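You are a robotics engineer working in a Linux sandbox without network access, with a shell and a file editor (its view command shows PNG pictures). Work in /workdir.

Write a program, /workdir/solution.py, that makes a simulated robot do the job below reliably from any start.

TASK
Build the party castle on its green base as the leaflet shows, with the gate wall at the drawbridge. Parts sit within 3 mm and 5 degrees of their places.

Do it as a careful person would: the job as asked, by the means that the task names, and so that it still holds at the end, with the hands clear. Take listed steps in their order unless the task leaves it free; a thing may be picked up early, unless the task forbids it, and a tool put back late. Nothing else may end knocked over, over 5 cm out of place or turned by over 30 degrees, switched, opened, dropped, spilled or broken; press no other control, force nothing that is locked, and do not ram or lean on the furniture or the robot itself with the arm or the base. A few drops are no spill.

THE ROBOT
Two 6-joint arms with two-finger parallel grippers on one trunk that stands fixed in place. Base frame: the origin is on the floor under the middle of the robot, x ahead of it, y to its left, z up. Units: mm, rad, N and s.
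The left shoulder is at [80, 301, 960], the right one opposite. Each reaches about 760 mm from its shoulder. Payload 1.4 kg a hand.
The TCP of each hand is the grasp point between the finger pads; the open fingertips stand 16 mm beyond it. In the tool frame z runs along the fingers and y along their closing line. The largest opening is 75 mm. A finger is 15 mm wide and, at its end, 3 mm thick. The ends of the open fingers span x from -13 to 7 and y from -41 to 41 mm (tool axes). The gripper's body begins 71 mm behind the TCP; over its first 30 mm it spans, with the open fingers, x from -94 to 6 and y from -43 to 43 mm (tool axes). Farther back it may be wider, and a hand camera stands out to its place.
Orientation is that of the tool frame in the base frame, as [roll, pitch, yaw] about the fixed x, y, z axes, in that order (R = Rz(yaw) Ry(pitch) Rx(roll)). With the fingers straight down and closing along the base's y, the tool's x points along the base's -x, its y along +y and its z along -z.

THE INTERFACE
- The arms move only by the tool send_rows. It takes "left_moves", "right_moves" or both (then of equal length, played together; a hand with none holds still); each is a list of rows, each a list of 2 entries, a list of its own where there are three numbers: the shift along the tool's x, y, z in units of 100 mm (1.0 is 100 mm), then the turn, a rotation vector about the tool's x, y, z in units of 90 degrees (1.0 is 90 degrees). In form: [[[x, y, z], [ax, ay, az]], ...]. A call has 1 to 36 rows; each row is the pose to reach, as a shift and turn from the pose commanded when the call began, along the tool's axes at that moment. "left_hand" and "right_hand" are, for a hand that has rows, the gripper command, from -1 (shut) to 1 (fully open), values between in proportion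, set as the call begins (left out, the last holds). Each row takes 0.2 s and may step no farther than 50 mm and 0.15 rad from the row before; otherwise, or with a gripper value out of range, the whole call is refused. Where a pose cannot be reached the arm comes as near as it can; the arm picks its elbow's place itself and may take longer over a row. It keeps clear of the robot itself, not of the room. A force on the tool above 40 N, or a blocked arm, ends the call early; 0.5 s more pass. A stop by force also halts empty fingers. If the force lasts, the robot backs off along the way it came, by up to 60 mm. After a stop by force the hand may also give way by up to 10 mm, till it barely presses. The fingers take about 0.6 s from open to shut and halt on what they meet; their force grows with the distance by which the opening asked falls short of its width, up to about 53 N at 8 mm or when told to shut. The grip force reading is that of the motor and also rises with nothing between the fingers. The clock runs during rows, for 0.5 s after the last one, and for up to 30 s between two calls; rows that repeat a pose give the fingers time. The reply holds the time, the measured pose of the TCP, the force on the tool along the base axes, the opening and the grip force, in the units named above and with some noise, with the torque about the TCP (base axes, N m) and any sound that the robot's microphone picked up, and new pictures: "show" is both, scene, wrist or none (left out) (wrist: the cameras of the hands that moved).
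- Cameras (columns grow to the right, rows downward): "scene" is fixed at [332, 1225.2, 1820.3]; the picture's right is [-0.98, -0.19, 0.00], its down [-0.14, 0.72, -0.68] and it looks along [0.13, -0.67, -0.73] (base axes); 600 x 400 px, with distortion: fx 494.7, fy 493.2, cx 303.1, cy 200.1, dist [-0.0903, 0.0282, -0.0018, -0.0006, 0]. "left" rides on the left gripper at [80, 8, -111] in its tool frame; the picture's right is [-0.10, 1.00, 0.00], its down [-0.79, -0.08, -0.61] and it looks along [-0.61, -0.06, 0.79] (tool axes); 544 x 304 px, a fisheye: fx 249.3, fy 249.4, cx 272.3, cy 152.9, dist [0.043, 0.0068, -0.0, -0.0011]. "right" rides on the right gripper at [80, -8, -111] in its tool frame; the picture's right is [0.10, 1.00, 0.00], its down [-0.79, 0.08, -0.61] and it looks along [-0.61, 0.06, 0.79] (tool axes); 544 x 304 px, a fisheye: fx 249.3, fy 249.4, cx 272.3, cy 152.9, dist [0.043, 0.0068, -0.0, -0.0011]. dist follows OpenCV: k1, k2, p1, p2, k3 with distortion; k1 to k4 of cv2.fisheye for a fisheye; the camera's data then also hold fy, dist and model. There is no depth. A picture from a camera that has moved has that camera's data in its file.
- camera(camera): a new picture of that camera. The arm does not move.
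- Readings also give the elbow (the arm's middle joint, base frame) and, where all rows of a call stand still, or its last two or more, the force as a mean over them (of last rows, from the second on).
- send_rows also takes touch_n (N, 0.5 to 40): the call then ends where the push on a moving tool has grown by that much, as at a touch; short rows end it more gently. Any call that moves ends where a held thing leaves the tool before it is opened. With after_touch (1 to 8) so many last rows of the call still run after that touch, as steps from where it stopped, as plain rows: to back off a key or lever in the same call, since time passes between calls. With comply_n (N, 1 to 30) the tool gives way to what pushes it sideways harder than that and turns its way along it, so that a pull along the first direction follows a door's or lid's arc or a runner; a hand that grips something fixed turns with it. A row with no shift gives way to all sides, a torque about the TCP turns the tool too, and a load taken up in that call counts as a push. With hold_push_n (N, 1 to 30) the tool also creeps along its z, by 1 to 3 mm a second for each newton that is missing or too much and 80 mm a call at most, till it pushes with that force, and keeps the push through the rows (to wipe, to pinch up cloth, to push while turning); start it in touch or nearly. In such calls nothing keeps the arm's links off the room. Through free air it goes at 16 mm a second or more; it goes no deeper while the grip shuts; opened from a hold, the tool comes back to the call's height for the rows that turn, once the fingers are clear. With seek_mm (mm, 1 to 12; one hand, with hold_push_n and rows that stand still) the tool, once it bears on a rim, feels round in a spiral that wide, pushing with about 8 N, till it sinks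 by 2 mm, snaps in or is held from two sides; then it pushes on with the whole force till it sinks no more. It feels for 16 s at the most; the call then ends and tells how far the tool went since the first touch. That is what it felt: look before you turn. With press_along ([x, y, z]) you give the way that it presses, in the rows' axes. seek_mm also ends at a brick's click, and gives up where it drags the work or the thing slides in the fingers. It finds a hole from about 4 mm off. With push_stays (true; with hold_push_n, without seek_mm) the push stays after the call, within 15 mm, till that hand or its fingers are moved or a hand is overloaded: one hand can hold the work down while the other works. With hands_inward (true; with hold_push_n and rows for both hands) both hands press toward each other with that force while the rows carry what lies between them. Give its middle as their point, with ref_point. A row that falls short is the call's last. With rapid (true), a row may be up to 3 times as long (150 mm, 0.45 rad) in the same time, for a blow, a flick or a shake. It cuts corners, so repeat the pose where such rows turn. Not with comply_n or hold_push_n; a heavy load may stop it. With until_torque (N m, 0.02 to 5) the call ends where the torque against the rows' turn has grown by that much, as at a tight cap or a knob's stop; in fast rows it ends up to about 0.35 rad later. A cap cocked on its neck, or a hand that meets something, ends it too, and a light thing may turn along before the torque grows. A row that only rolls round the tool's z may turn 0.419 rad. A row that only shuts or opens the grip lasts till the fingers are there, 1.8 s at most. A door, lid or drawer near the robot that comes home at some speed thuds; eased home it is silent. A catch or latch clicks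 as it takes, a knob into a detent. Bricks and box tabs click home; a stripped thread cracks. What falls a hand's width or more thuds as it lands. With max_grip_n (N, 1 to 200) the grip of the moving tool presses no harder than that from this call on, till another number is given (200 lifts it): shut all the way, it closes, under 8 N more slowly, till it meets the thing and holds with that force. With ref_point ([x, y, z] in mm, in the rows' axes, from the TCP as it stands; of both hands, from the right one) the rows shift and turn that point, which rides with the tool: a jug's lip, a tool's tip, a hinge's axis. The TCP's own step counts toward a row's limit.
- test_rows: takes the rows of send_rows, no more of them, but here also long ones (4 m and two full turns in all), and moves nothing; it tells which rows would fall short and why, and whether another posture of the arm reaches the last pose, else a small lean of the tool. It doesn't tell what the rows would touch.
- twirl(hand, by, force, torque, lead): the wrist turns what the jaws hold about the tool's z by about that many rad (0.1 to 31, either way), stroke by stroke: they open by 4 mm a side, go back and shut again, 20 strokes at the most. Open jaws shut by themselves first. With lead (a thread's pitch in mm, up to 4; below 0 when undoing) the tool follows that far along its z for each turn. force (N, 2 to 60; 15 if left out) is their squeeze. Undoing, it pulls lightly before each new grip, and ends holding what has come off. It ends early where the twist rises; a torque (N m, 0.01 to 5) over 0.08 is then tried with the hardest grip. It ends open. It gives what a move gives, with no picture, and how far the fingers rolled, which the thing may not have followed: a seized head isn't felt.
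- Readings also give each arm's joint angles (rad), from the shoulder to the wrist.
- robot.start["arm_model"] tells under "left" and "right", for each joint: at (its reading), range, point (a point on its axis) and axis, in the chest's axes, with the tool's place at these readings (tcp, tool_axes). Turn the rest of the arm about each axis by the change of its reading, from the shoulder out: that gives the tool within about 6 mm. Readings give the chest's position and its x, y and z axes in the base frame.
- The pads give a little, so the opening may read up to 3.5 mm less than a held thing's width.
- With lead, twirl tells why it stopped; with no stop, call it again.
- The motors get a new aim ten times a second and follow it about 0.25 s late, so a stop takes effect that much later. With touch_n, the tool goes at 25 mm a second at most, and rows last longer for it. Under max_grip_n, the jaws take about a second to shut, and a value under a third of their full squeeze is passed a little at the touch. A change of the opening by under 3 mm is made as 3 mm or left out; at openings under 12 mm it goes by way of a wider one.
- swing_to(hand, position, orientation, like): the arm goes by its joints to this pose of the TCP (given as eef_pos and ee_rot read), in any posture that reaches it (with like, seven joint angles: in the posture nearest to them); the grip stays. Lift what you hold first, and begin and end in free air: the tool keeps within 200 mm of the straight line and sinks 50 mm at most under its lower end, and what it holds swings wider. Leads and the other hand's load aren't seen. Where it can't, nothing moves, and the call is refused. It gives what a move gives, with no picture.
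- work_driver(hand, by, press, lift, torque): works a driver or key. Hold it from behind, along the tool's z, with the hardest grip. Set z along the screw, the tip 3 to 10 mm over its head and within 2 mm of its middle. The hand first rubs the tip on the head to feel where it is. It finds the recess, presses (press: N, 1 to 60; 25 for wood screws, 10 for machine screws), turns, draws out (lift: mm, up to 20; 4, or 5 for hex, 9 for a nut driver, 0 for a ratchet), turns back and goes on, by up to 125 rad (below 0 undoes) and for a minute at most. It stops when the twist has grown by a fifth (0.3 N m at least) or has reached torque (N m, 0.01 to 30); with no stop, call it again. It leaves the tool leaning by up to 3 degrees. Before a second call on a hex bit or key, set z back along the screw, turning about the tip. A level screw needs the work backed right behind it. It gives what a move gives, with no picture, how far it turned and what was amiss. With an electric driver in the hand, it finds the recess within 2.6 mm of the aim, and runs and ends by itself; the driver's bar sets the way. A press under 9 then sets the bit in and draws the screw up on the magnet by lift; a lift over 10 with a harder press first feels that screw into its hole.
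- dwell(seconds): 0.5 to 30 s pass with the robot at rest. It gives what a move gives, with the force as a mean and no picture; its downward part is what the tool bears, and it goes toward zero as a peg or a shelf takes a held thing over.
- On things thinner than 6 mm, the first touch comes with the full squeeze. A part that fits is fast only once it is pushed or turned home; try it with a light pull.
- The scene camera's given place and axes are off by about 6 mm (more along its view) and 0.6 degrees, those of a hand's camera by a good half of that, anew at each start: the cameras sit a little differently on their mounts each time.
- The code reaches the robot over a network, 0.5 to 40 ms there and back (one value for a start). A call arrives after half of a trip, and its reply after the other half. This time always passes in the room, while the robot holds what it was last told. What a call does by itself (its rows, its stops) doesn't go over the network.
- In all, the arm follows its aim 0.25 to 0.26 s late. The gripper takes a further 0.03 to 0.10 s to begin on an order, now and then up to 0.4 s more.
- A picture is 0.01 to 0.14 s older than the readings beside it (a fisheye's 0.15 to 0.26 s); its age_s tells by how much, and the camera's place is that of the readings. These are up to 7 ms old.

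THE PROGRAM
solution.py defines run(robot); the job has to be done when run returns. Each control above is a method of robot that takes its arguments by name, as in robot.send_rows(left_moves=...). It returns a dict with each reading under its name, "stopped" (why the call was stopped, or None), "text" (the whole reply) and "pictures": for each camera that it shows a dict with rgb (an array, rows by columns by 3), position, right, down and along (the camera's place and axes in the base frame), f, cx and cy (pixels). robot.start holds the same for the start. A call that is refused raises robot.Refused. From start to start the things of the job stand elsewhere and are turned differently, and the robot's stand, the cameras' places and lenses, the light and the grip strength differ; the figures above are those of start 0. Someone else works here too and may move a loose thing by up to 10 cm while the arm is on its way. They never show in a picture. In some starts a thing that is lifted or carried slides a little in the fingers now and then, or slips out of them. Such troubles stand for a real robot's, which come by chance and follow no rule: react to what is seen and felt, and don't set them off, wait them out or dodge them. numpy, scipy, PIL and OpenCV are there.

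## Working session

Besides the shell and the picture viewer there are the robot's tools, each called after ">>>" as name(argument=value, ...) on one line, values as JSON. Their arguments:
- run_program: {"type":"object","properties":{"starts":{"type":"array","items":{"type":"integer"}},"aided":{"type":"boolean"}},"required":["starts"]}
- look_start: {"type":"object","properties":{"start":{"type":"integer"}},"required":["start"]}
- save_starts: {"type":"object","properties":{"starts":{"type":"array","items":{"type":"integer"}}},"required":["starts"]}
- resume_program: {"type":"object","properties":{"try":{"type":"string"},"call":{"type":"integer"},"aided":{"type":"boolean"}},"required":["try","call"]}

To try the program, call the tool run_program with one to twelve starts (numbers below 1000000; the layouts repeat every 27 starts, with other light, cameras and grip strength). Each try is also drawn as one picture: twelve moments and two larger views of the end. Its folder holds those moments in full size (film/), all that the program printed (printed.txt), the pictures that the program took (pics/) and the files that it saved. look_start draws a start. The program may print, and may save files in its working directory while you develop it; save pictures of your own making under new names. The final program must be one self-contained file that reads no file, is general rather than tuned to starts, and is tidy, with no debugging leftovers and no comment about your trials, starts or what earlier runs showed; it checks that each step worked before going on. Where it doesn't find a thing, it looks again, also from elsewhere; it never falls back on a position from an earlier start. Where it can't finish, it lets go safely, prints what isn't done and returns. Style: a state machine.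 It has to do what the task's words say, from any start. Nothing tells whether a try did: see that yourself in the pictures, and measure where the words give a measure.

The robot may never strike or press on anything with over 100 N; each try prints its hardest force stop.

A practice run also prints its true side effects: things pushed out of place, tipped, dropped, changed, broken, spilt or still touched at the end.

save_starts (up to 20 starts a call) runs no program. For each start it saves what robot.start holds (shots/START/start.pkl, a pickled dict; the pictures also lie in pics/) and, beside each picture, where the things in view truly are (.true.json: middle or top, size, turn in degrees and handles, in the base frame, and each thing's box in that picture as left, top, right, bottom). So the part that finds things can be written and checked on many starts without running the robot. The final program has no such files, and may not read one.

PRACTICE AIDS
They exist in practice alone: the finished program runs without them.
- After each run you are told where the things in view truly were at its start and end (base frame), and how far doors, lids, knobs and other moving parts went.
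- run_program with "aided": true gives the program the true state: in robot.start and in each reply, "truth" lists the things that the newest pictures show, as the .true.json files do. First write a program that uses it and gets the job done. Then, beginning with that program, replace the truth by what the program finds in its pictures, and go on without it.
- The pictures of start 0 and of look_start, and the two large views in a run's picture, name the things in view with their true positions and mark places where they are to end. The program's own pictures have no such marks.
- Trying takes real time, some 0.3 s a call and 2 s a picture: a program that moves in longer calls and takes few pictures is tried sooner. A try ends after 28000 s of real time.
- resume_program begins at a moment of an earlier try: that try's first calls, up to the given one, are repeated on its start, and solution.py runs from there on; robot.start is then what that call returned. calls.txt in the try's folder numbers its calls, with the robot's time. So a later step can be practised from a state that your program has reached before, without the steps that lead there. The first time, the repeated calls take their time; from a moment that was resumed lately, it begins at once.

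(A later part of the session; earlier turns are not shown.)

```bash
cd /workdir && cat src/y_workshop.py
```

```text
# ---------------------------------------------------------------- the robot at its table

KIT = collections.Counter(slot.kind for step in STEPS for slot in step)
LOW = Body(np.eye(4), Shape([box((170, 1500), (-1500, 1500), (600, 852))]))  # where things not yet seen may stand
FAR = Body(np.eye(4), Shape([box((560, 1500), (-1500, 1500), (600, 1500))]))
ASIDE = Body(np.eye(4), Shape([box((-500, 250), (690, 1500), (600, 1090))]))  # where a chair may stand before the table
# The wall behind the table and the furniture beyond its right end, in the frame of the rack.
BEYOND = Shape([box((450, 1500), (-1500, 1500), (-100, 800)), box((170, 1500), (-1500, -242), (-100, 800))])
SURVEY = [(260, 300), (260, 560), (440, 600), (450, 330), (640, 590), (650, 360), (560, 470), (330, 440),
          (270, -180), (280, -400), (460, -420), (460, -200), (650, -350), (620, -160), (370, -300)]
CAMERA_DOUBT = spread(3, 0.7)
HOLD_DOUBT, SLIDE_DOUBT = spread([1.5, 0.3, 1.5], [0.6, 2.5, 0.6]), spread([3, 0.5, 3], [1.2, 5, 1.2])
FLAG_HOLD_DOUBT = spread([1.5, 0.8, 1.5], [1.0, 2.5, 2.0])  # a flag can turn on its pole between the pads
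IN_PLACE = spread([0.5, 0.5, 0.3], [0.6, 0.6, 1.5])
FLAG_LEAN = frame(Z * FLAG_DEPTH / 2) @ turn(Y, 3.4 * DEG) @ frame(-Z * FLAG_DEPTH / 2)  # its pennant tips it in its hole


def turned_weight(weight, pose):
    """A weight matrix given along a pose's axes, along the outer axes."""
    axes = np.kron(np.eye(2), pose[:3, :3])
    return axes @ weight @ axes.T


class Workshop:
    """Both arms, what is known of the things round them, and the moves and looks that every step is made of."""

    def __init__(self, robot):
        self.arms = [Arm(robot, side) for side in SIDES]
        self.arms[0].other, self.arms[1].other = self.arms[::-1]
        self.chance = np.random.default_rng(0)
        self.base = None
        self.parts = []
        self.placed = {}  # the part in each slot that is filled
        self.fixtures = []
        self.fences = [LOW, FAR, ASIDE]

    # ---- what is where

    def things(self):
        held = [arm.load for arm in self.arms]
        return [thing for thing in [self.base, *self.parts] if thing and thing not in held]

    def free_arms(self):
        return [arm for arm in self.arms if not arm.load]

    def loose(self):
        return [part for part in self.things()[1:] if part not in self.placed.values()]

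    def missing(self):
        return KIT - collections.Counter(part.kind for part in self.parts)

    def obstacles(self, without=None):
        lowered = [Body(shifted(fixture.pose, -Z * TOUCH), fixture.shape) for fixture in self.fixtures]
        return [TABLE_TOP, *self.fences, *lowered, *(thing for thing in self.things() if thing is not without)]

    def fence_in(self):
        """Fences off the room round the table, as what has been found on it shows where that stands."""
        fixtures = {fixture.kind: fixture.pose for fixture in self.fixtures}
        edge = min(body.corners[:, 1].min() for body in self.things() + self.fixtures)
        front = min(body.corners[:, 0].min() for body in [self.base, *self.fixtures]) - 80
        rack = fixtures.get("rack", standing(390, edge + 215, TABLE))
        self.fences = [Body(standing(*rack[:3, 3], wrap(yaw_of(rack), math.pi)), BEYOND), Body(frame(X * (front - 250)), ASIDE.shape)]
        if "leaflet" not in fixtures:
            self.fences.append(Body(frame(X * 120), FAR.shape))

    def ground(self, points, margin=0.0):
        """The height of the table, board or base under each point; with a margin, points near an edge count as beyond it."""
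        heights = np.full(len(points), TABLE)
        for body in [self.base, *(fixture for fixture in self.fixtures if fixture.kind in HOLDERS)]:
            half = body.shape.solids[0].corners.max(0)[:2]
            inside = (abs(apply(inverse(body.pose), points)[:, :2]) < half - margin).all(1)
            heights[inside] = BASE_TOP if body is self.base else TABLE + BOARD_HEIGHT
        return heights

    def straighten(self, part):
        """Takes the small errors out of a loose part's pose that show in how it rests."""
        axes = part.pose[:3, :3]
        nearest = axes[:, abs(axes[2]).argmax()] * np.sign(axes[2, abs(axes[2]).argmax()])
        if nearest[2] > math.cos(5 * DEG):
            part.pose = nudge(part.pose, np.concatenate([np.zeros(3), cross(nearest, Z)]))
        corners = part.corners
        part.pose = shifted(part.pose, Z * np.clip((self.ground(corners, 5) - corners[:, 2]).max(), 0, 6))

    def seat(self, slot):
        """Where a part has to go, as the parts that are to hold it stand."""
        pose = self.base.pose @ slot.pose
        if not slot.supports:
            return pose
        mouth, spots, moved = pose[:3, 3] + Z * slot.depth, [], []
        for support in slot.supports:
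            due = self.base.pose @ support.pose
            spots.append(mouth + 0.73 * (due[:3, 3] - mouth) * [1, 1, 0])
            moved.append(apply(self.placed[support].pose @ inverse(due), spots[-1]))
        twist = cross(unit(spots[-1] - spots[0]), unit(moved[-1] - moved[0])) * Z
        return nudge(pose, np.concatenate([np.mean(moved, 0) - np.mean(spots, 0), twist]))

    def blocked(self, slot, part):
        """Whether another loose part is in a part's way into a slot."""
        skin = apply(self.seat(slot), part_balls(part.shape)[..., :3].reshape(-1, 3))
        return any(other.distance(skin + Z * rise).min() < 0 for other in self.loose() if other is not part for rise in (0, slot.depth))

    def free_rests(self, part):
        """Poses in which a part could be set down on flat, free spots, the roomiest spot first."""
        grid = np.array(list(itertools.product(np.arange(200.0, 640, 15), np.arange(-480.0, 640, 15), [TABLE])))
        outline = ConvexHull(np.vstack([body.corners for body in self.fixtures + self.things()])[:, :2]).equations
        grid = grid[(grid[:, :2] @ outline[:, :2].T + outline[:, 2]).max(1) < -40]
        grid[:, 2] = self.ground(grid)
        flat = np.all([self.ground(grid + offset) == grid[:, 2] for offset in circle(42, 0, 12)], 0)
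        grid = grid[flat & (grid[:, 2] < BASE_TOP)]
        room = np.min([body.distance(grid + Z * 16) for body in self.things() + self.fences if body is not part]
                      + [np.where(height > 12, np.inf, height) for height in (body.distance(grid + Z * 16) + 6 for body in self.fixtures)], 0)
        merit = np.minimum(room, 110) - 0.25 * np.min([abs(norm((grid - hub(sign))[:, :2]) - 390) for sign in SIDES.values()], 0)
        merit[room < 48] = -np.inf
        while len(grid) and np.isfinite(merit.max()):
            spot = grid[merit.argmax()]
            merit[norm(grid - spot) < 60] = -np.inf
            rests = [resting(part.kind, lean) for lean, _ in HANDLING[part.kind].rests]
            poses = [standing(*spot, yaw * DEG) @ shifted(rest, -apply(rest, part.shape.centre) * [1, 1, 0])
                     for rest, (_, yaw) in zip(rests, HANDLING[part.kind].rests)]
            skin = part_balls(part.shape)[..., :3].reshape(-1, 3)
            yield [pose for pose in poses if min(body.distance(apply(pose, skin) + Z * 10).min()
                                                 for body in self.obstacles(part)) > 9]

    # ---- moving

    def space(self, arm, more=()):
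        """Everything that an arm has to keep clear of as things stand."""
        other = arm.other.bodies() + ([arm.other.load] if arm.other.load else [])
        return Space(arm, [*self.obstacles(), *other, *more], arm.opening, arm.load and Body(arm.hold, arm.load.shape))

    def try_move(self, arm, posture):
        """Takes an arm to a posture, if there is a free way."""
        if arm.adrift:
            arm.synchronise()
        found = route(self.space(arm), arm.joints, posture, self.chance)
        if found:
            arm.follow(found[0], np.clip(10 + found[1], 14, 44))
            arm.adrift |= (abs(arm.aim - arm.read) > 3 * DRAG).any()
        return bool(found)

    def move(self, arm, posture):
        if not self.try_move(arm, posture):
            raise Trouble(f"no free way for the {arm.side} arm")

    def rise(self, arm):
        """Lifts a hand straight up, as far as it needs to come free with what it holds."""
        tools = np.array([shifted(arm.tool, Z * height) for height in range(0, 130, 8)])
        postures = arm.calibration.backward(tools)
        count = max(1, np.cumprod(arm.calibration.leeway(postures) > -0.05).sum())
        best = self.space(arm).clearance(np.nan_to_num(postures[:count]), 9.0).argmax()
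        if best:
            arm.line(tools[best], 12)

    def park(self, arm):
        if stride(arm.parked, arm.joints) > 30:
            self.move(arm, arm.parked)
            arm.synchronise()

    # ---- looking

    def vantages(self, arm, points, distances, cost, more=()):
        """Free postures that have the points in the picture, in the order of cost(postures, eyes)."""
        postures, eyes = lookouts(arm, np.mean(points, 0), *distances, self.chance)
        space, order, room = self.space(arm, more), np.argsort(cost(postures, eyes)), ROOMY + 20 * bool(more)
        for first in range(0, len(order), 40):
            batch = postures[order[first:first + 40]]
            for posture in batch[space.clearance(batch, room) >= room]:
                if arm.camera(posture).unhidden(points, () if more else arm.other.bodies()).mean() > 0.85:
                    yield posture

    def look_from(self, arm, postures):
        """A picture from the first of some postures that the arm can get to, in a list; or an empty list."""
        for posture in itertools.islice(postures, 3):
            if self.try_move(arm, posture):
                return [arm.look()]
        return []

    def look_down(self, arm, spot, radius, distances):
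        """A picture of a spot from as steeply above as the arm conveniently can."""
        return self.look_from(arm, self.vantages(arm, np.add(circle(radius, 0, 8), spot), distances, lambda postures, eyes: (
            0.25 * stride(postures, arm.joints) + 400 * np.arccos(unit(eyes - spot)[:, 2]))))

    def find_base(self):
        for (x, y), arm in itertools.product([(440, 55), (520, 150), (360, -50), (400, 200), (520, -80)], self.free_arms()):
            views = self.look_down(arm, (x, y, BASE_TOP), 150, (400, 470))
            pose = spot_base(views[0]) if views else None
            self.park(arm)
            if pose is not None:
                return pose
        return None

    def base_views(self, arm, count):
        """Pictures of the base and what stands on it, from postures as unlike one another as can be."""
        taken, views = [arm.joints], []
        top = max(thing.corners[:, 2].max() for thing in [self.base, *self.placed.values()]) - BASE_TOP
        rim = apply(self.base.pose, circle(90, 0.3 * top, 8) + circle(90, top, 8))
        for _ in range(count):
            views += self.look_from(arm, self.vantages(arm, rim, np.add((170, 380), top / 2), lambda postures, eyes: (
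                0.2 * stride(postures, taken[-1]) - np.min([stride(postures, earlier) for earlier in taken], 0))))
            taken.append(arm.joints)
        self.park(arm)
        return views

    def flag_views(self, arm, flag):
        """Pictures slantwise onto either face of a flag's pennant, which show best where that points."""
        middle, views = apply(flag.pose, (14, 0, FLAG_HEIGHT - 14)), []

        def awkwardness(side, postures, eyes):
            ahead, aside, up = (unit(eyes - middle) @ flag.pose[:3, :3]).T
            return 0.1 * stride(postures, arm.joints) + 600 * abs(aside - side / 2) + 200 * np.maximum(0, -ahead) - 100 * up

        self.park(arm.other)
        for side in (-1, 1):
            views += self.look_from(arm, self.vantages(arm, np.add(circle(45, 0, 8), middle), (170, 270),
                                                       functools.partial(awkwardness, side)))
        return views

    def calibrate(self):
        """Finds where each camera sits from its view of the fingers, and each arm's errors from views of the base.
        Returns the pictures, if enough of them agree."""
        views = []
        for arm in self.arms:
            own = self.base_views(arm, 12)
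            first, fingers = own[0], Body(np.eye(4), hand_shape(round(arm.opening)))
            screens = first.screens
            for view in own:
                view.pose, view.screens, view.gripper = arm.given_mount, [], Body(frame((0, 0, -1000)), fingers.shape)
            fit(own[:8], [fingers], [Belief(first, spread(3, 0.35))]
                + [Belief(view, spread(0.001, 0.001), np.eye(4), first) for view in own[1:8]], reaches=(12, 8, 4, 2, 1.5))
            arm.calibration.mount = first.pose
            for view in own:
                view.screens, view.gripper = screens, arm.gripper()
            views += own
        for reaches in ((25, 15, 8, 4, 2, 1.5), (12, 8, 4, 2, 1.5), (8, 4, 2, 1.5)):
            fixes = []
            for view in views:
                view.pose = view.arm.calibration.camera(view.read, view.strain)
                sightings, covariances = fit([view], [self.base], [Belief(view, spread(15, 4))], reaches=reaches)
                count, share = agreement(sightings, self.base)
                if count > 150 and share > 0.7:
                    fixes.append(base_fix(view.arm.calibration, view, self.base, covariances[view]))
            if not fixes:
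                return []
            misses = calibrate([arm.calibration for arm in self.arms], fixes, self.base)
        for view in views:
            view.pose = view.arm.calibration.camera(view.read, view.strain)
        agreed = [sum(miss < 8 for fix, miss in zip(fixes, misses) if fix.calibration is arm.calibration) for arm in self.arms]
        return views if min(agreed) >= 7 else []

    def survey(self, spots):
        """Pictures of spots on the table, each by the arm on its side."""
        views = []
        for arm in self.arms:
            own = [(x, y, TABLE + 40) for x, y in spots if (y - 40) * arm.sign > 0]
            if own:
                self.park(arm.other)
                arm.grip(0, 1, max_grip_n=10)
            for spot in own:
                views += self.look_down(arm, spot, 80, (270, 400))
        return views

    def recognise(self, views):
        """Adds the parts and fixtures that are not yet known and that the pictures show."""
        for kind in ("leaflet", "gate", "rack", "wall", "rack", "blue roof", "purple roof", "tower", "flag", "stand", "flag"):
            known = self.things() + self.fixtures
            if kind in FIXTURES and not any(fixture.kind == kind for fixture in self.fixtures):
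                self.fixtures += search(kind, 1, views, known)
            elif self.missing()[kind]:
                self.parts += search(kind, self.missing()[kind], views, known)
        for part in self.loose():
            self.straighten(part)

    def confirm(self, thing, views, belief, reaches=(16, 10, 5, 2.5, 1.5)):
        """Fits a thing to pictures, as the last of them has it. It keeps its pose if it is not there, or (None) if
        they can't tell."""
        before, earlier = thing.pose, [copy.copy(view) for view in views[:-1]]
        beliefs = [belief] + [Belief(view, spread(1.5, 0.3)) for view in earlier]
        sightings = fit(earlier + views[-1:], [thing], beliefs, self.things() + self.fixtures, reaches)[0]
        verdict = shown(sightings[-1:], [thing])
        if not verdict:
            thing.pose = before
        return verdict

    def best_fit(self, part, starts, views, weight, enough):
        """Puts a part where it fits the pictures best: where it is thought to be, or else near one of some other poses.
        Returns the share of its edges that are found there; the search ends where that is `enough`."""
        fits, expected = [], part.pose
        for part.pose in [expected, *starts]:
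            sightings = fit(views, [part], [Belief(part, weight)], self.things(), (8, 4, 2, 1.5))[0]
            count, total = sum(each.agreeing() for each in sightings), sum(len(each.points) for each in sightings)
            surprise = 10 * bool(fits) + min(20, norm(difference(part.pose, expected)[3:]) / DEG)
            fits.append((1.8 * count - 0.8 * total - surprise, part.pose, count / max(1, total)))
            if agreement(sightings[-1:], part)[1] > enough:
                break
        _, part.pose, share = max(fits, key=lambda entry: entry[0])
        return share

    def find_slide(self, arm, views):
        """Looks for the held part wherever it may have slid to since it was taken."""
        tool = arm.load.pose @ inverse(arm.hold)
        closing, pads = tool[:3, 1], tool @ frame(Z * 6)
        starts = [shifted(pads @ turn(Y, angle * DEG) @ frame(-Z * 6) @ arm.first_hold, distance * (closing * closing[2] - Z))
                  for angle in (0, -10, 10, -20, 20) for distance in (0, 7, -7, 14, 21, 28)]
        self.best_fit(arm.load, starts, views, turned_weight(SLIDE_DOUBT, tool), 0.72)

    def find_twist(self, slot, flag, views):
        """Looks for a flag in its roof whichever way its pennant may point, and notes how it stands."""
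        seat = self.seat(slot)
        flag.pose, *starts = (standing(*seat[:3, 3], yaw_of(flag.pose) + angle * DEG) @ FLAG_LEAN
                              for angle in sorted(range(-180, 180, 12), key=abs))
        share = self.best_fit(flag, starts, views, spread(0.7, [1.5, 1.5, 6]), 0.85)
        flag.stance = inverse(self.base.pose) @ flag.pose
        return share

    def gone(self, view):
        """The loose things that a picture should show and doesn't."""
        absent = []
        for part in self.loose() + [self.base] * (not self.placed):
            pose = part.pose
            if norm(part.centre - view.pose[:3, 3]) < 420 and view.shows(part.corners).mean() > 0.6:
                if self.confirm(part, [view], Belief(part, spread(5, 4))) is False or norm(difference(part.pose, pose)[:3]) > 14:
                    absent.append(part)
                part.pose = pose
        return absent

    def castle_beliefs(self, views):
        """What is known of the cameras, the base and the parts on it before they are fitted to pictures."""
        base = self.base
        return ([Belief(view, CAMERA_DOUBT) for view in views] + [Belief(base, spread([2, 2, 0.05], [0.05, 0.05, 0.7]))]
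                + [Belief(part, IN_PLACE, part.stance, base) for part in self.placed.values()])

    def fit_castle(self, views, part=None, belief=None):
        """Fits the cameras and the castle to pictures, and then a part too if its belief is given; returns the sightings."""
        built, beliefs = [self.base, *self.placed.values()], self.castle_beliefs(views)
        others = [*self.things(), *self.fixtures, *([part] if part else [])]
        if belief:
            return fit(views, built + [part], beliefs + [belief], others, (6, 3, 2, 1.5))[0]
        return fit(views, built, beliefs, others, (16, 8, 4, 2))[0]

    def check_castle(self, views, part=None):
        """Fits the cameras and the castle to pictures; returns the pieces of it that they should show and don't."""
        sightings = self.fit_castle(views, part)
        unsure = [(slot, flag) for slot, flag in self.placed.items() if slot in FLAGS and shown(sightings, [flag]) is False]
        for slot, flag in unsure:
            self.find_twist(slot, flag, views)
        if unsure:
            sightings = self.fit_castle(views, part)
        return [body for body in [self.base, *self.placed.values()] if shown(sightings, [body]) is False]
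```

```bash
cd /workdir && cat src/z_builder.py
```

```text
# ---------------------------------------------------------------- the job, state by state

MOST_STEPS, MOST_TROUBLES = 500, 40
MOST_TWIST, MOST_TURNS = 2.4 * DEG, 9  # how far a pennant may point off its way, and how often it is turned back
MOST_POSTS = 3  # how many places the watching camera tries before it makes do with a poor view


class Builder(Workshop):
    """The state machine: each state does one step, checks it, and returns the next state.

    prepare > take_stock > choose > approach > grasp > carry > post_observer > line_up > push_home > check_place > choose ...
    A part that can't be put in as it can be taken goes by way of set_down. Doubt about the castle leads to inspect, and any
    trouble to recover. In the end each flag goes through check_flag, and through reach_flag > turn_flag till it points its way.
    """

    def __init__(self, robot):
        super().__init__(robot)
        self.refused = robot.Refused
        self.troubles = 0
        self.failures = collections.Counter()  # how often each thing that was tried has gone wrong
        self.calibrated = False
        self.searching = True  # whether parts have to be looked for
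        self.doubtful = False  # whether the castle has to be looked over
        self.clues = []  # where parts were last seen that are no longer there
        self.unchecked = []  # the slots whose flags have not yet been seen to point their way
        self.views, self.posts = [], []
        self.slot = self.part = self.take = self.rest = self.origin = self.change = self.excess = None

    @property
    def arm(self):
        return self.take.arm

    @property
    def twist(self):
        """How far the flag in hand points off the way that the leaflet shows."""
        return yaw_of(self.part.stance)

    def run(self, state):
        for _ in range(MOST_STEPS):
            try:
                state = state()
            except (Trouble, self.refused) as trouble:
                print(f"{state.__name__}: {trouble}")
                self.troubles += 1
                state = self.recover
            if state is None or self.troubles >= MOST_TROUBLES:
                break
        self.finish()

    # ---- getting to know the table

    def prepare(self):
        for arm in self.arms:
            arm.synchronise()
            arm.grip(FULL_OPENING, 1)
        for arm in self.arms:
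            self.park(arm)
        pose = self.find_base()
        if pose is None:
            raise Trouble("the base is not to be seen")
        self.base = Thing("base", pose)
        self.views = self.calibrate()
        if not self.views:
            raise Trouble("the pictures of the base don't agree")
        self.calibrated = True
        return self.take_stock

    def take_stock(self):
        """Looks for the parts that are missing: near where they were last seen, then all over the table."""
        self.fences.append(LOW)
        rounds = [[spot + offset[:2] for spot in self.clues for offset in ring]
                  for ring in ([(0, 0), (40, 40)], circle(110, 0, 5))] * bool(self.clues)
        for spots in rounds + [SURVEY, np.add(SURVEY, (45, -50))]:
            self.views += self.survey(spots)
            self.recognise(self.views)
            if not self.missing():
                break
        self.fence_in()
        self.views, self.clues, self.searching = [], [], False
        return self.choose

    def forget(self, things):
        """Notes that things are not where they were thought to be."""
        parts = [part for part in self.parts if part in things]
        self.parts = [part for part in self.parts if part not in parts]
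        self.placed = {slot: part for slot, part in self.placed.items() if part not in parts}
        self.views, self.clues = [], self.clues + [part.centre[:2] for part in parts]
        self.searching |= bool(parts)
        self.doubtful |= self.base in things
        return self.choose

    def inspect(self):
        """Looks the castle over from several sides; what is not in its place has to be found and put in again."""
        for arm in self.arms:
            self.park(arm)
        views = [view for arm in self.free_arms() for view in self.base_views(arm, 4 // len(self.free_arms()))]
        absent = self.check_castle(views)
        if self.base in absent:
            pose = self.find_base()
            if pose is None:
                raise Trouble("the base is not to be seen")
            change = pose @ inverse(self.base.pose)
            for thing in [self.base, *self.placed.values()]:
                thing.pose = change @ thing.pose
            return self.inspect
        self.forget(absent)
        self.doubtful, self.unchecked = False, list(FLAGS)
        return self.choose

    # ---- planning

    def open_slots(self):
        """The empty slots of the first step of the leaflet that has any."""
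        return next(filter(None, ([slot for slot in step if slot not in self.placed] for step in STEPS)), [])

    def choose(self):
        """Picks the next slot, the part for it and the way to take that."""
        if self.doubtful:
            return self.inspect
        if self.take and self.arm.load:
            return self.carry if self.rest is None else self.set_down
        if self.searching:
            return self.take_stock
        slots = self.open_slots()
        if not slots:
            return self.check_flag if self.unchecked else None
        picks = {part: self.ways_to_take(part) for part in self.loose() if any(slot.kind == part.kind for slot in slots)}
        now, later = {}, {}
        for slot in slots:
            others = [Thing(other.kind, self.base.pose @ other.pose) for other in slots if other is not slot]
            now[slot], later[slot] = (put_options(self.arms, self.obstacles() + more, slot.kind, slot_ways(self.base, slot))
                                      for more in ([], others))
        pairs = [(slot, part) for slot in slots for part in picks if part.kind == slot.kind and not self.blocked(slot, part)]
        for self.slot, self.part in ranked_jobs(*({(slot, part): rough_cost(picks[part], puts[slot]) for slot, part in pairs}
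                                                  for puts in (now, later))):
            plan = (*cheapest(picks[self.part], now[self.slot]), None)
            if plan[0] > HANDLING[self.part.kind].regrasp + 4:
                plan = min(plan, self.staging(picks[self.part], now[self.slot]), key=lambda each: each[0])
            cost, self.take, self.rest = plan
            if np.isfinite(cost):
                return self.approach
        if picks and self.failures[tuple(slots)] < 2:
            self.failures[tuple(slots)] += 1
            return self.forget(picks)
        return None

    def ways_to_take(self, part):
        options = pick_options(self.arms, self.obstacles(part), part, self.lift_for(part))
        for key, take in options.details.items():
            options.costs[key] += 6 * self.failures[part, take.arm, id(take.grasp)]
        return options

    def lift_for(self, part):
        """How far a part has to rise to be free: more if it is stuck in the castle."""
        inside = (abs(apply(inverse(self.base.pose), part.centre)[:2]) < 100).all()
        return max(LIFT, BASE_TOP + TOWER_TOP + HOVER - part.pose[2, 3]) if inside and part.kind in ("wall", "gate") else LIFT

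    def staging(self, pick, put):
        """The best plan by way of up to three set-downs: its cost, the first take and the first pose to set the part down in."""
        best, poses, stages, regrasp = (np.inf, None, None), [], [], pick.handling.regrasp
        if np.isfinite(pick.costs.min() + put.costs.min()):
            for more in filter(None, itertools.islice(self.free_rests(self.part), 20)):
                poses += more
                stages += [put_options(self.arms, self.obstacles(self.part), self.part.kind, [Way(pose, [LIFT], 0.0)]) for pose in more]
                costs = np.array([(stage.costs + pick.handling.costs).ravel() for stage in stages])
                hops = np.array([regrasp + (own + costs).min(1) for own in costs])
                onward = np.array([cheapest(stage, put)[0] for stage in stages])
                for _ in range(2):
                    onward = np.minimum(onward, (hops + onward).min(1))
                firsts = [cheapest(pick, stage) for stage in stages]
                best = min(((first + regrasp + rest, take, pose) for (first, take), rest, pose in zip(firsts, onward, poses)),
                           key=lambda plan: plan[0])
                if best[0] < 2 * regrasp:
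                    break
        return best

    # ---- taking a part

    def approach(self):
        """Looks at the part and its neighbours from above, before the hand goes down among them."""
        arm, part = self.arm, self.part
        part.pose = self.take.pose
        self.park(arm.other)
        near = arm.calibration.backward(backed_off(part.pose @ self.take.tool, BACK_OFF))
        self.views = self.look_from(arm, self.vantages(arm, np.add(circle(65, 0, 8), part.centre), (210, 330),
                                                       lambda postures, eyes: stride(postures, near) - eyes[:, 2], [LOW]))
        absent = self.gone(self.views[0]) if self.views else []
        if absent:
            return self.forget(absent)
        arm.grip(self.take.opening, 3)
        return self.grasp

    def grasp(self):
        """Brings the fingers round the part, looking on the way, shuts them and lifts it."""
        arm, part, take = self.arm, self.part, self.take
        self.failures[part, arm, id(take.grasp)] += 1
        level = abs(part.pose[2, :3]).max() > 0.9999 and part.kind != "flag"
        belief = Belief(part, spread([5, 5, 2], [0.7 if level else 4] * 2 + [0.1 if "roof" in part.kind else 4]))
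        if self.views:
            self.confirm(part, self.views, belief)
        self.move(arm, arm.calibration.backward(backed_off(part.pose @ take.tool, BACK_OFF)))
        for distance, pace in ((20, 16), (0, 9)):
            self.views.append(arm.look())
            if self.confirm(part, self.views, belief, (10, 5, 2.5, 1.5)) is False:
                return self.forget([part])
            arm.line(backed_off(part.pose @ take.tool, distance), pace)
        self.confirm(part, self.views + [arm.look()], belief, (6, 3, 1.5))
        if norm(difference(arm.tool, part.pose @ take.tool)[:3]) > 2.0:
            arm.trim(part.pose @ take.tool)
        self.views = []
        force = HANDLING[part.kind].force
        gently = take.skew > 0 and part.kind in ("wall", "gate")
        arm.grip(0, 7, max_grip_n=3 if gently else force)
        if not gently and not self.holding():
            arm.grip(0, 5)
            if not self.holding():
                raise Trouble(f"the fingers stop at {arm.opening:.1f} mm on the {part.kind}")
        arm.load, arm.release, self.origin = part, min(take.opening, take.grasp.width + 18), arm.tool
        arm.hold = arm.first_hold = squared(inverse(arm.tool) @ part.pose, take.grasp)
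        arm.line(shifted(arm.tool, Z * take.lift), 12)
        arm.grip(0, 3, max_grip_n=force)
        self.check_hold()
        self.failures[part, arm, id(take.grasp)] -= 1
        return self.choose

    def holding(self):
        return -3.6 < self.arm.opening - self.take.grasp.width < 2.5

    def check_hold(self):
        """Makes sure that the part is in the fingers; a tower shows the hand's own camera how it sits there."""
        arm, part = self.arm, self.part
        if not self.holding():
            raise Trouble(f"the {part.kind} is not held as it should be")
        if part.kind == "tower":
            self.find_slide(arm, [arm.look()])
            arm.hold = inverse(arm.tool) @ part.pose

    # ---- putting it down to take it anew

    def set_down(self):
        """Puts the held part down as planned, or else on any free spot, or else back where it was taken."""
        arm, part = self.arm, self.part
        self.park(arm.other)
        planned = [] if self.rest is None else [[self.rest]]
        ways = (best_way(arm, self.obstacles(), [Way(pose, [LIFT], 0.0) for pose in poses])
                for poses in itertools.chain(planned, self.free_rests(part)) if poses)
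        way = next(filter(None, ways), None)
        if way:
            self.move(arm, arm.calibration.backward(shifted(way.pose, Z * LIFT) @ inverse(arm.hold)))
            self.check_hold()
            rest, tool = way.pose, way.pose @ inverse(arm.hold)
        else:
            self.failures[part, arm, id(self.take.grasp)] += 1
            rest, tool = self.origin @ arm.first_hold, self.origin
            self.move(arm, arm.calibration.backward(shifted(tool, Z * self.take.lift)))
        arm.line(shifted(tool, -Z * 5), 9)
        self.let_go()
        part.pose = rest
        if self.confirm(part, [arm.look()], Belief(part, spread(4, 3))) is False:
            return self.forget([part])
        self.straighten(part)
        return self.choose

    def let_go(self):
        arm = self.arm
        arm.load = None
        arm.grip(arm.release, 4)
        arm.line(backed_off(arm.tool, BACK_OFF), 14)

    # ---- putting it in its place

    def carry(self):
        """Brings the part over its slot, high enough to be clear even if it has slid down in the fingers."""
        arm, part = self.arm, self.part
        self.park(arm.other)
        slots = [slot for slot in self.open_slots() if slot.kind == part.kind and not self.blocked(slot, part)]
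        for self.slot in sorted(slots, key=lambda slot, planned=self.slot: slot is not planned):
            way = best_way(arm, self.obstacles(), slot_ways(self.base, self.slot))
            if way:
                self.change, self.posts = inverse(self.base.pose @ self.slot.pose) @ way.pose, []
                postures = arm.calibration.backward(np.array([shifted(self.entry(), Z * (HOVER + more)) for more in (20, 10, 0)])
                                                    @ inverse(arm.hold))
                free = (arm.calibration.leeway(postures) > 0) & (self.space(arm).clearance(np.nan_to_num(postures)) > SNUG)
                self.move(arm, postures[free.argmax() if free.any() else -1])
                return self.post_observer
        return self.set_down

    def post_observer(self):
        """Brings the other arm's camera to where it sees the part and its slot from the side."""
        arm, part, slot = self.arm, self.part, self.slot
        goal = self.seat(slot) @ self.change
        tools = np.array([shifted(goal, Z * rise) for rise in (0, slot.depth / 2, slot.depth + 2 * HOVER)]) @ inverse(arm.hold)
        postures = arm.calibration.backward(np.array([*tools, backed_off(tools[0], BACK_OFF)]))
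        swept = [body for posture in postures[~np.isnan(postures).any(1)] for body in arm.bodies(posture, arm.release)]
        mouth, hand = self.entry()[:3, 3], arm.bodies()
        facing = unit((arm.camera(arm.joints).pose[:3, 3] - mouth) * [1, 1, 0])
        marks = [self.placed[support] for support in slot.supports] or [self.base]

        def awkwardness(_, eyes):
            ways = unit(eyes - mouth)
            tried = sum(np.maximum(0, 300 - 600 * norm(ways - unit(post - mouth))) for post in self.posts)
            return norm(eyes - mouth) + 200 * abs(ways @ facing) + 300 * abs(ways[..., 2] - 0.55) + tried

        def clarity(posture):
            camera = arm.other.camera(posture)
            counts = [(norm(apply(body.pose, Sighting(camera, body, self.things() + hand + [part]).points) - mouth) < 95).sum()
                      for body in [part, *marks]]
            return 1 / np.mean(1 / (np.array(counts) + 1.0)) / (100 + awkwardness(posture, camera.pose[:3, 3])) ** 2

        arm.other.grip(0, 1, max_grip_n=10)
        found = self.vantages(arm.other, np.add(circle(50, 0, 8), mouth), (170, 400), awkwardness, swept + [Body(goal, part.shape)])
        self.look_from(arm.other, sorted(itertools.islice(found, 40), key=clarity, reverse=True))
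        self.posts.append(arm.other.camera(arm.other.joints).pose[:3, 3])
        return self.line_up

    def entry(self):
        """The held part's pose as it is about to enter its slot."""
        goal = self.seat(self.slot) @ self.change
        return goal @ frame(Z * (self.slot.depth - self.change[2, 3]) / self.change[2, 2])

    def measure(self, free=True):
        """Finds how the held part stands to the castle, with both cameras; tells whether the watching one shows it well.
        While the part is `free` of its slot, it is looked for wherever it may have slid to."""
        arm, part, mount = self.arm, self.part, self.arm.calibration.mount
        if not self.holding():
            raise Trouble(f"the {part.kind} has slipped out")
        views = [arm.look(), arm.other.look()]
        part.pose = arm.tool @ arm.hold
        absent = self.check_castle(views, part)
        self.doubtful |= bool(absent)
        if self.base in absent or any(self.placed[support] in absent for support in self.slot.supports):
            raise Trouble("the castle is not as it was")
        part.pose = expected = views[0].pose @ inverse(mount) @ arm.hold
        if free:
            self.find_slide(arm, views)
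        hold = squared(mount @ inverse(views[0].pose) @ part.pose, self.take.grasp)
        part.pose = views[0].pose @ inverse(mount) @ hold
        doubt = turned_weight(FLAG_HOLD_DOUBT, part.pose) if part.kind == "flag" else turned_weight(HOLD_DOUBT, arm.tool)
        belief = Belief(part, doubt, inverse(mount) @ hold, views[0])
        sightings = self.fit_castle(views, part, belief)
        count, share = agreement([sighting for sighting in sightings if sighting.view is views[1]], part)
        if shown(sightings, [part]):
            arm.hold = mount @ inverse(views[0].pose) @ part.pose
        else:
            part.pose = expected
        return count >= 15 and share > 0.55 or len(self.posts) >= MOST_POSTS

    def line_up(self):
        """Corrects the hand till a dip of the shoulder would take the part into its slot, and makes that dip."""
        arm, part, handling = self.arm, self.part, HANDLING[self.part.kind]
        chosen, strains = None, []
        if not self.measure():
            return self.post_observer
        for attempt in range(22):
            if chosen is None:
                joints = arm.calibration.backward(nudge(self.entry(), difference(arm.tool @ arm.hold, part.pose)) @ inverse(arm.hold))
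                if not arm.calibration.leeway(joints) > -0.1:
                    break
                arm.shake_to(joints + SHOULDER * HOVER / arm.slopes()[2, 1])
                strains.append(arm.aim - arm.read)
            if not self.measure():
                return self.post_observer
            entry = self.entry()
            angle, pose = arm.dipped(entry[2, 3])
            miss = handling.weights * difference(pose, entry)
            if max(abs(miss[:3] @ entry[:3, :2]).max() + abs(miss[5]), *abs(miss[3:5])) < handling.play * (1 + attempt / 30):
                arm.dip(angle - 4 / arm.slopes()[2, 1])
                self.measure()
                miss = difference(part.pose, self.entry())
                if miss[2] < -1.8 and norm(miss[:2]) < 3.5 and norm(miss[3:5]) < 6 * DEG:
                    return self.push_home
                chosen = None
                continue
            chosen, step = finest_step(handling.weights[:, None] * arm.slopes(), miss, handling.play)
            if chosen is not None:
                arm.shake(arm.read + step + np.nansum(strains, 0) / (0.5 + np.isfinite(strains).sum(0)), chosen)
                strains.append(np.where(chosen, arm.aim - arm.read, np.nan))
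        raise Trouble(f"the {self.slot.name} doesn't go in")

    def push_home(self):
        arm, part, slot = self.arm, self.part, self.slot
        for beyond, near in ((3, 1.5), (3, 2.5), (6, min(slot.depth / 2, 15))):
            goal = self.seat(slot) @ self.change @ frame(-Z * beyond)
            arm.line(nudge(arm.tool, difference(goal @ inverse(arm.hold), part.pose @ inverse(arm.hold))), 10)
            self.measure(free=False)
            if part.pose[2, 3] < (self.seat(slot) @ self.change)[2, 3] + near:
                self.let_go()
                return self.check_place
        raise Trouble(f"the {slot.name} sticks")

    def check_place(self):
        """Looks at the part with the hand drawn back; it counts as placed only if it is seen to be home."""
        arm, part, slot = self.arm, self.part, self.slot
        views = [arm.look(), arm.other.look()]
        seat = self.seat(slot)
        part.pose = nearest_like(seat @ standing(0, 0, 0, yaw_of(self.change)), part.kind, seat)
        part.stance = slot.pose
        self.doubtful |= bool(self.check_castle(views, part))
        if slot in FLAGS:
            self.find_twist(slot, part, views)
        sightings = [each for each in self.fit_castle(views, part, Belief(part, spread(2, 3))) if each.body is part]
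        if shown(sightings, [part]) is False:
            self.doubtful = True
            return self.forget([part])
        middle = Z * np.mean([*(point[2] for each in sightings for point in each.points[each.found]), part.shape.centre[2]])
        miss = apply(part.pose, middle) - apply(self.seat(slot), middle)
        if miss[2] > 2.3 or norm(miss[:2]) > 4 or lean_of(part.pose) > (12 if slot in FLAGS else 7) * DEG:
            raise Trouble(f"the {slot.name} is not home")
        self.placed[slot] = part
        self.doubtful |= not self.open_slots()
        return self.choose

    # ---- turning a flag

    def check_flag(self):
        """Measures which way the next flag points, with the nearer arm's camera, and with the other's too if that is unclear."""
        self.slot, views = self.unchecked[0], []
        flag = self.part = self.placed[self.slot]
        for arm in sorted(self.arms, key=lambda arm: norm(flag.centre - hub(arm.sign))):
            views += self.flag_views(arm, flag)
            if self.look_at_flag(views) > 0.7 and len(views) > 1:
                break
        if abs(self.twist) > MOST_TWIST and self.failures[self.slot] < MOST_TURNS:
            return self.reach_flag
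        self.unchecked.remove(self.slot)
        return self.choose

    def look_at_flag(self, views):
        """Finds how the flag stands; returns the share of its edges that the pictures show there."""
        self.doubtful |= bool(self.check_castle(views, self.part))
        if self.doubtful:
            raise Trouble("the castle is not as it was")
        return self.find_twist(self.slot, self.part, views)

    def reach_flag(self):
        """Brings the open fingers round the pennant of a flag that points the wrong way."""
        self.failures[self.slot] += 1
        flag, self.excess = self.part, self.twist
        take = way_to_turn(self.arms, self.obstacles(flag), flag, self.excess)
        if take is None:
            raise Trouble(f"the {self.slot.name} is out of reach")
        self.take, arm, tool = take, take.arm, take.pose @ take.tool
        self.park(arm.other)
        arm.release = FULL_OPENING
        arm.grip(FULL_OPENING, 3)
        self.move(arm, arm.calibration.backward(backed_off(tool, BACK_OFF)))
        arm.line(nudge(tool, difference(arm.tool, self.watch_flag())), 10)
        return self.turn_flag

    def watch_flag(self):
        """Finds how the flag stands; returns the tool's pose as the castle shows it."""
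        views = [self.arm.look()]
        self.look_at_flag(views)
        return views[0].pose @ inverse(self.arm.calibration.mount)

    def turn_flag(self):
        """Closes one finger against the pennant, a little farther each time, till that points the right way."""
        arm, flag, side, lag = self.arm, self.part, np.sign(self.excess), -2.0
        tool = self.watch_flag()
        aim = self.twist - self.excess  # how the right way looks from here
        for share in (0.6, 0.8, 0.9, 1, 1, 1, 1):
            goal = flag.pose @ turn(Z, share * (aim - self.twist))
            width = touching(tool, goal, side) - lag
            if side * (self.twist - aim) < MOST_TWIST / 2 or abs(aim) > 12 * DEG or not width > 12:
                break
            for opening in (width + 5, width, FULL_OPENING):
                arm.grip(opening, 4, max_grip_n=3)
            flag.pose, flag.stance = goal, inverse(self.base.pose) @ goal
            tool = self.watch_flag()
            lag = touching(tool, flag.pose, side) - width
        self.let_go()
        return self.choose

    # ---- when things go wrong, and the end

    def recover(self):
        """Gets the hands clear, and goes on from what they hold."""
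        if not self.calibrated:
            return self.prepare
        if self.take is None:
            return self.choose
        arm, part = self.arm, self.part
        if arm.load:
            arm.grip(0, 4)
            if not self.holding():
                self.let_go()
                self.doubtful = bool(self.placed)
                return self.forget([part])
            self.try_move(arm.other, arm.other.parked)
            self.rise(arm)
            self.failures[part] += 1
            if self.failures[part] % 3 == 0 and HANDLING[part.kind].regrasp < 20:
                self.failures[part, arm, id(self.take.grasp)] += 1
                return self.set_down
        elif part.distance(arm.tool[None, :3, 3])[0] < 25:
            arm.release = self.take.opening
            self.let_go()
        return self.choose

    def finish(self):
        """Puts down what is still held, takes the hands away and reports."""
        steps = [self.set_down] * bool(self.take and self.arm.load) + [functools.partial(self.park, arm) for arm in self.arms]
        for step in steps:
            try:
                step()
            except (Trouble, self.refused) as trouble:
                print(f"finish: {trouble}")
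        undone = [slot.name for step in STEPS for slot in step
                  if slot not in self.placed or abs(yaw_of(inverse(slot.pose) @ self.placed[slot].stance)) > 5 * DEG]
        print("Not done: " + ", ".join(undone) if undone else "The castle is built.")


def run(robot):
    builder = Builder(robot)
    builder.run(builder.prepare)
```

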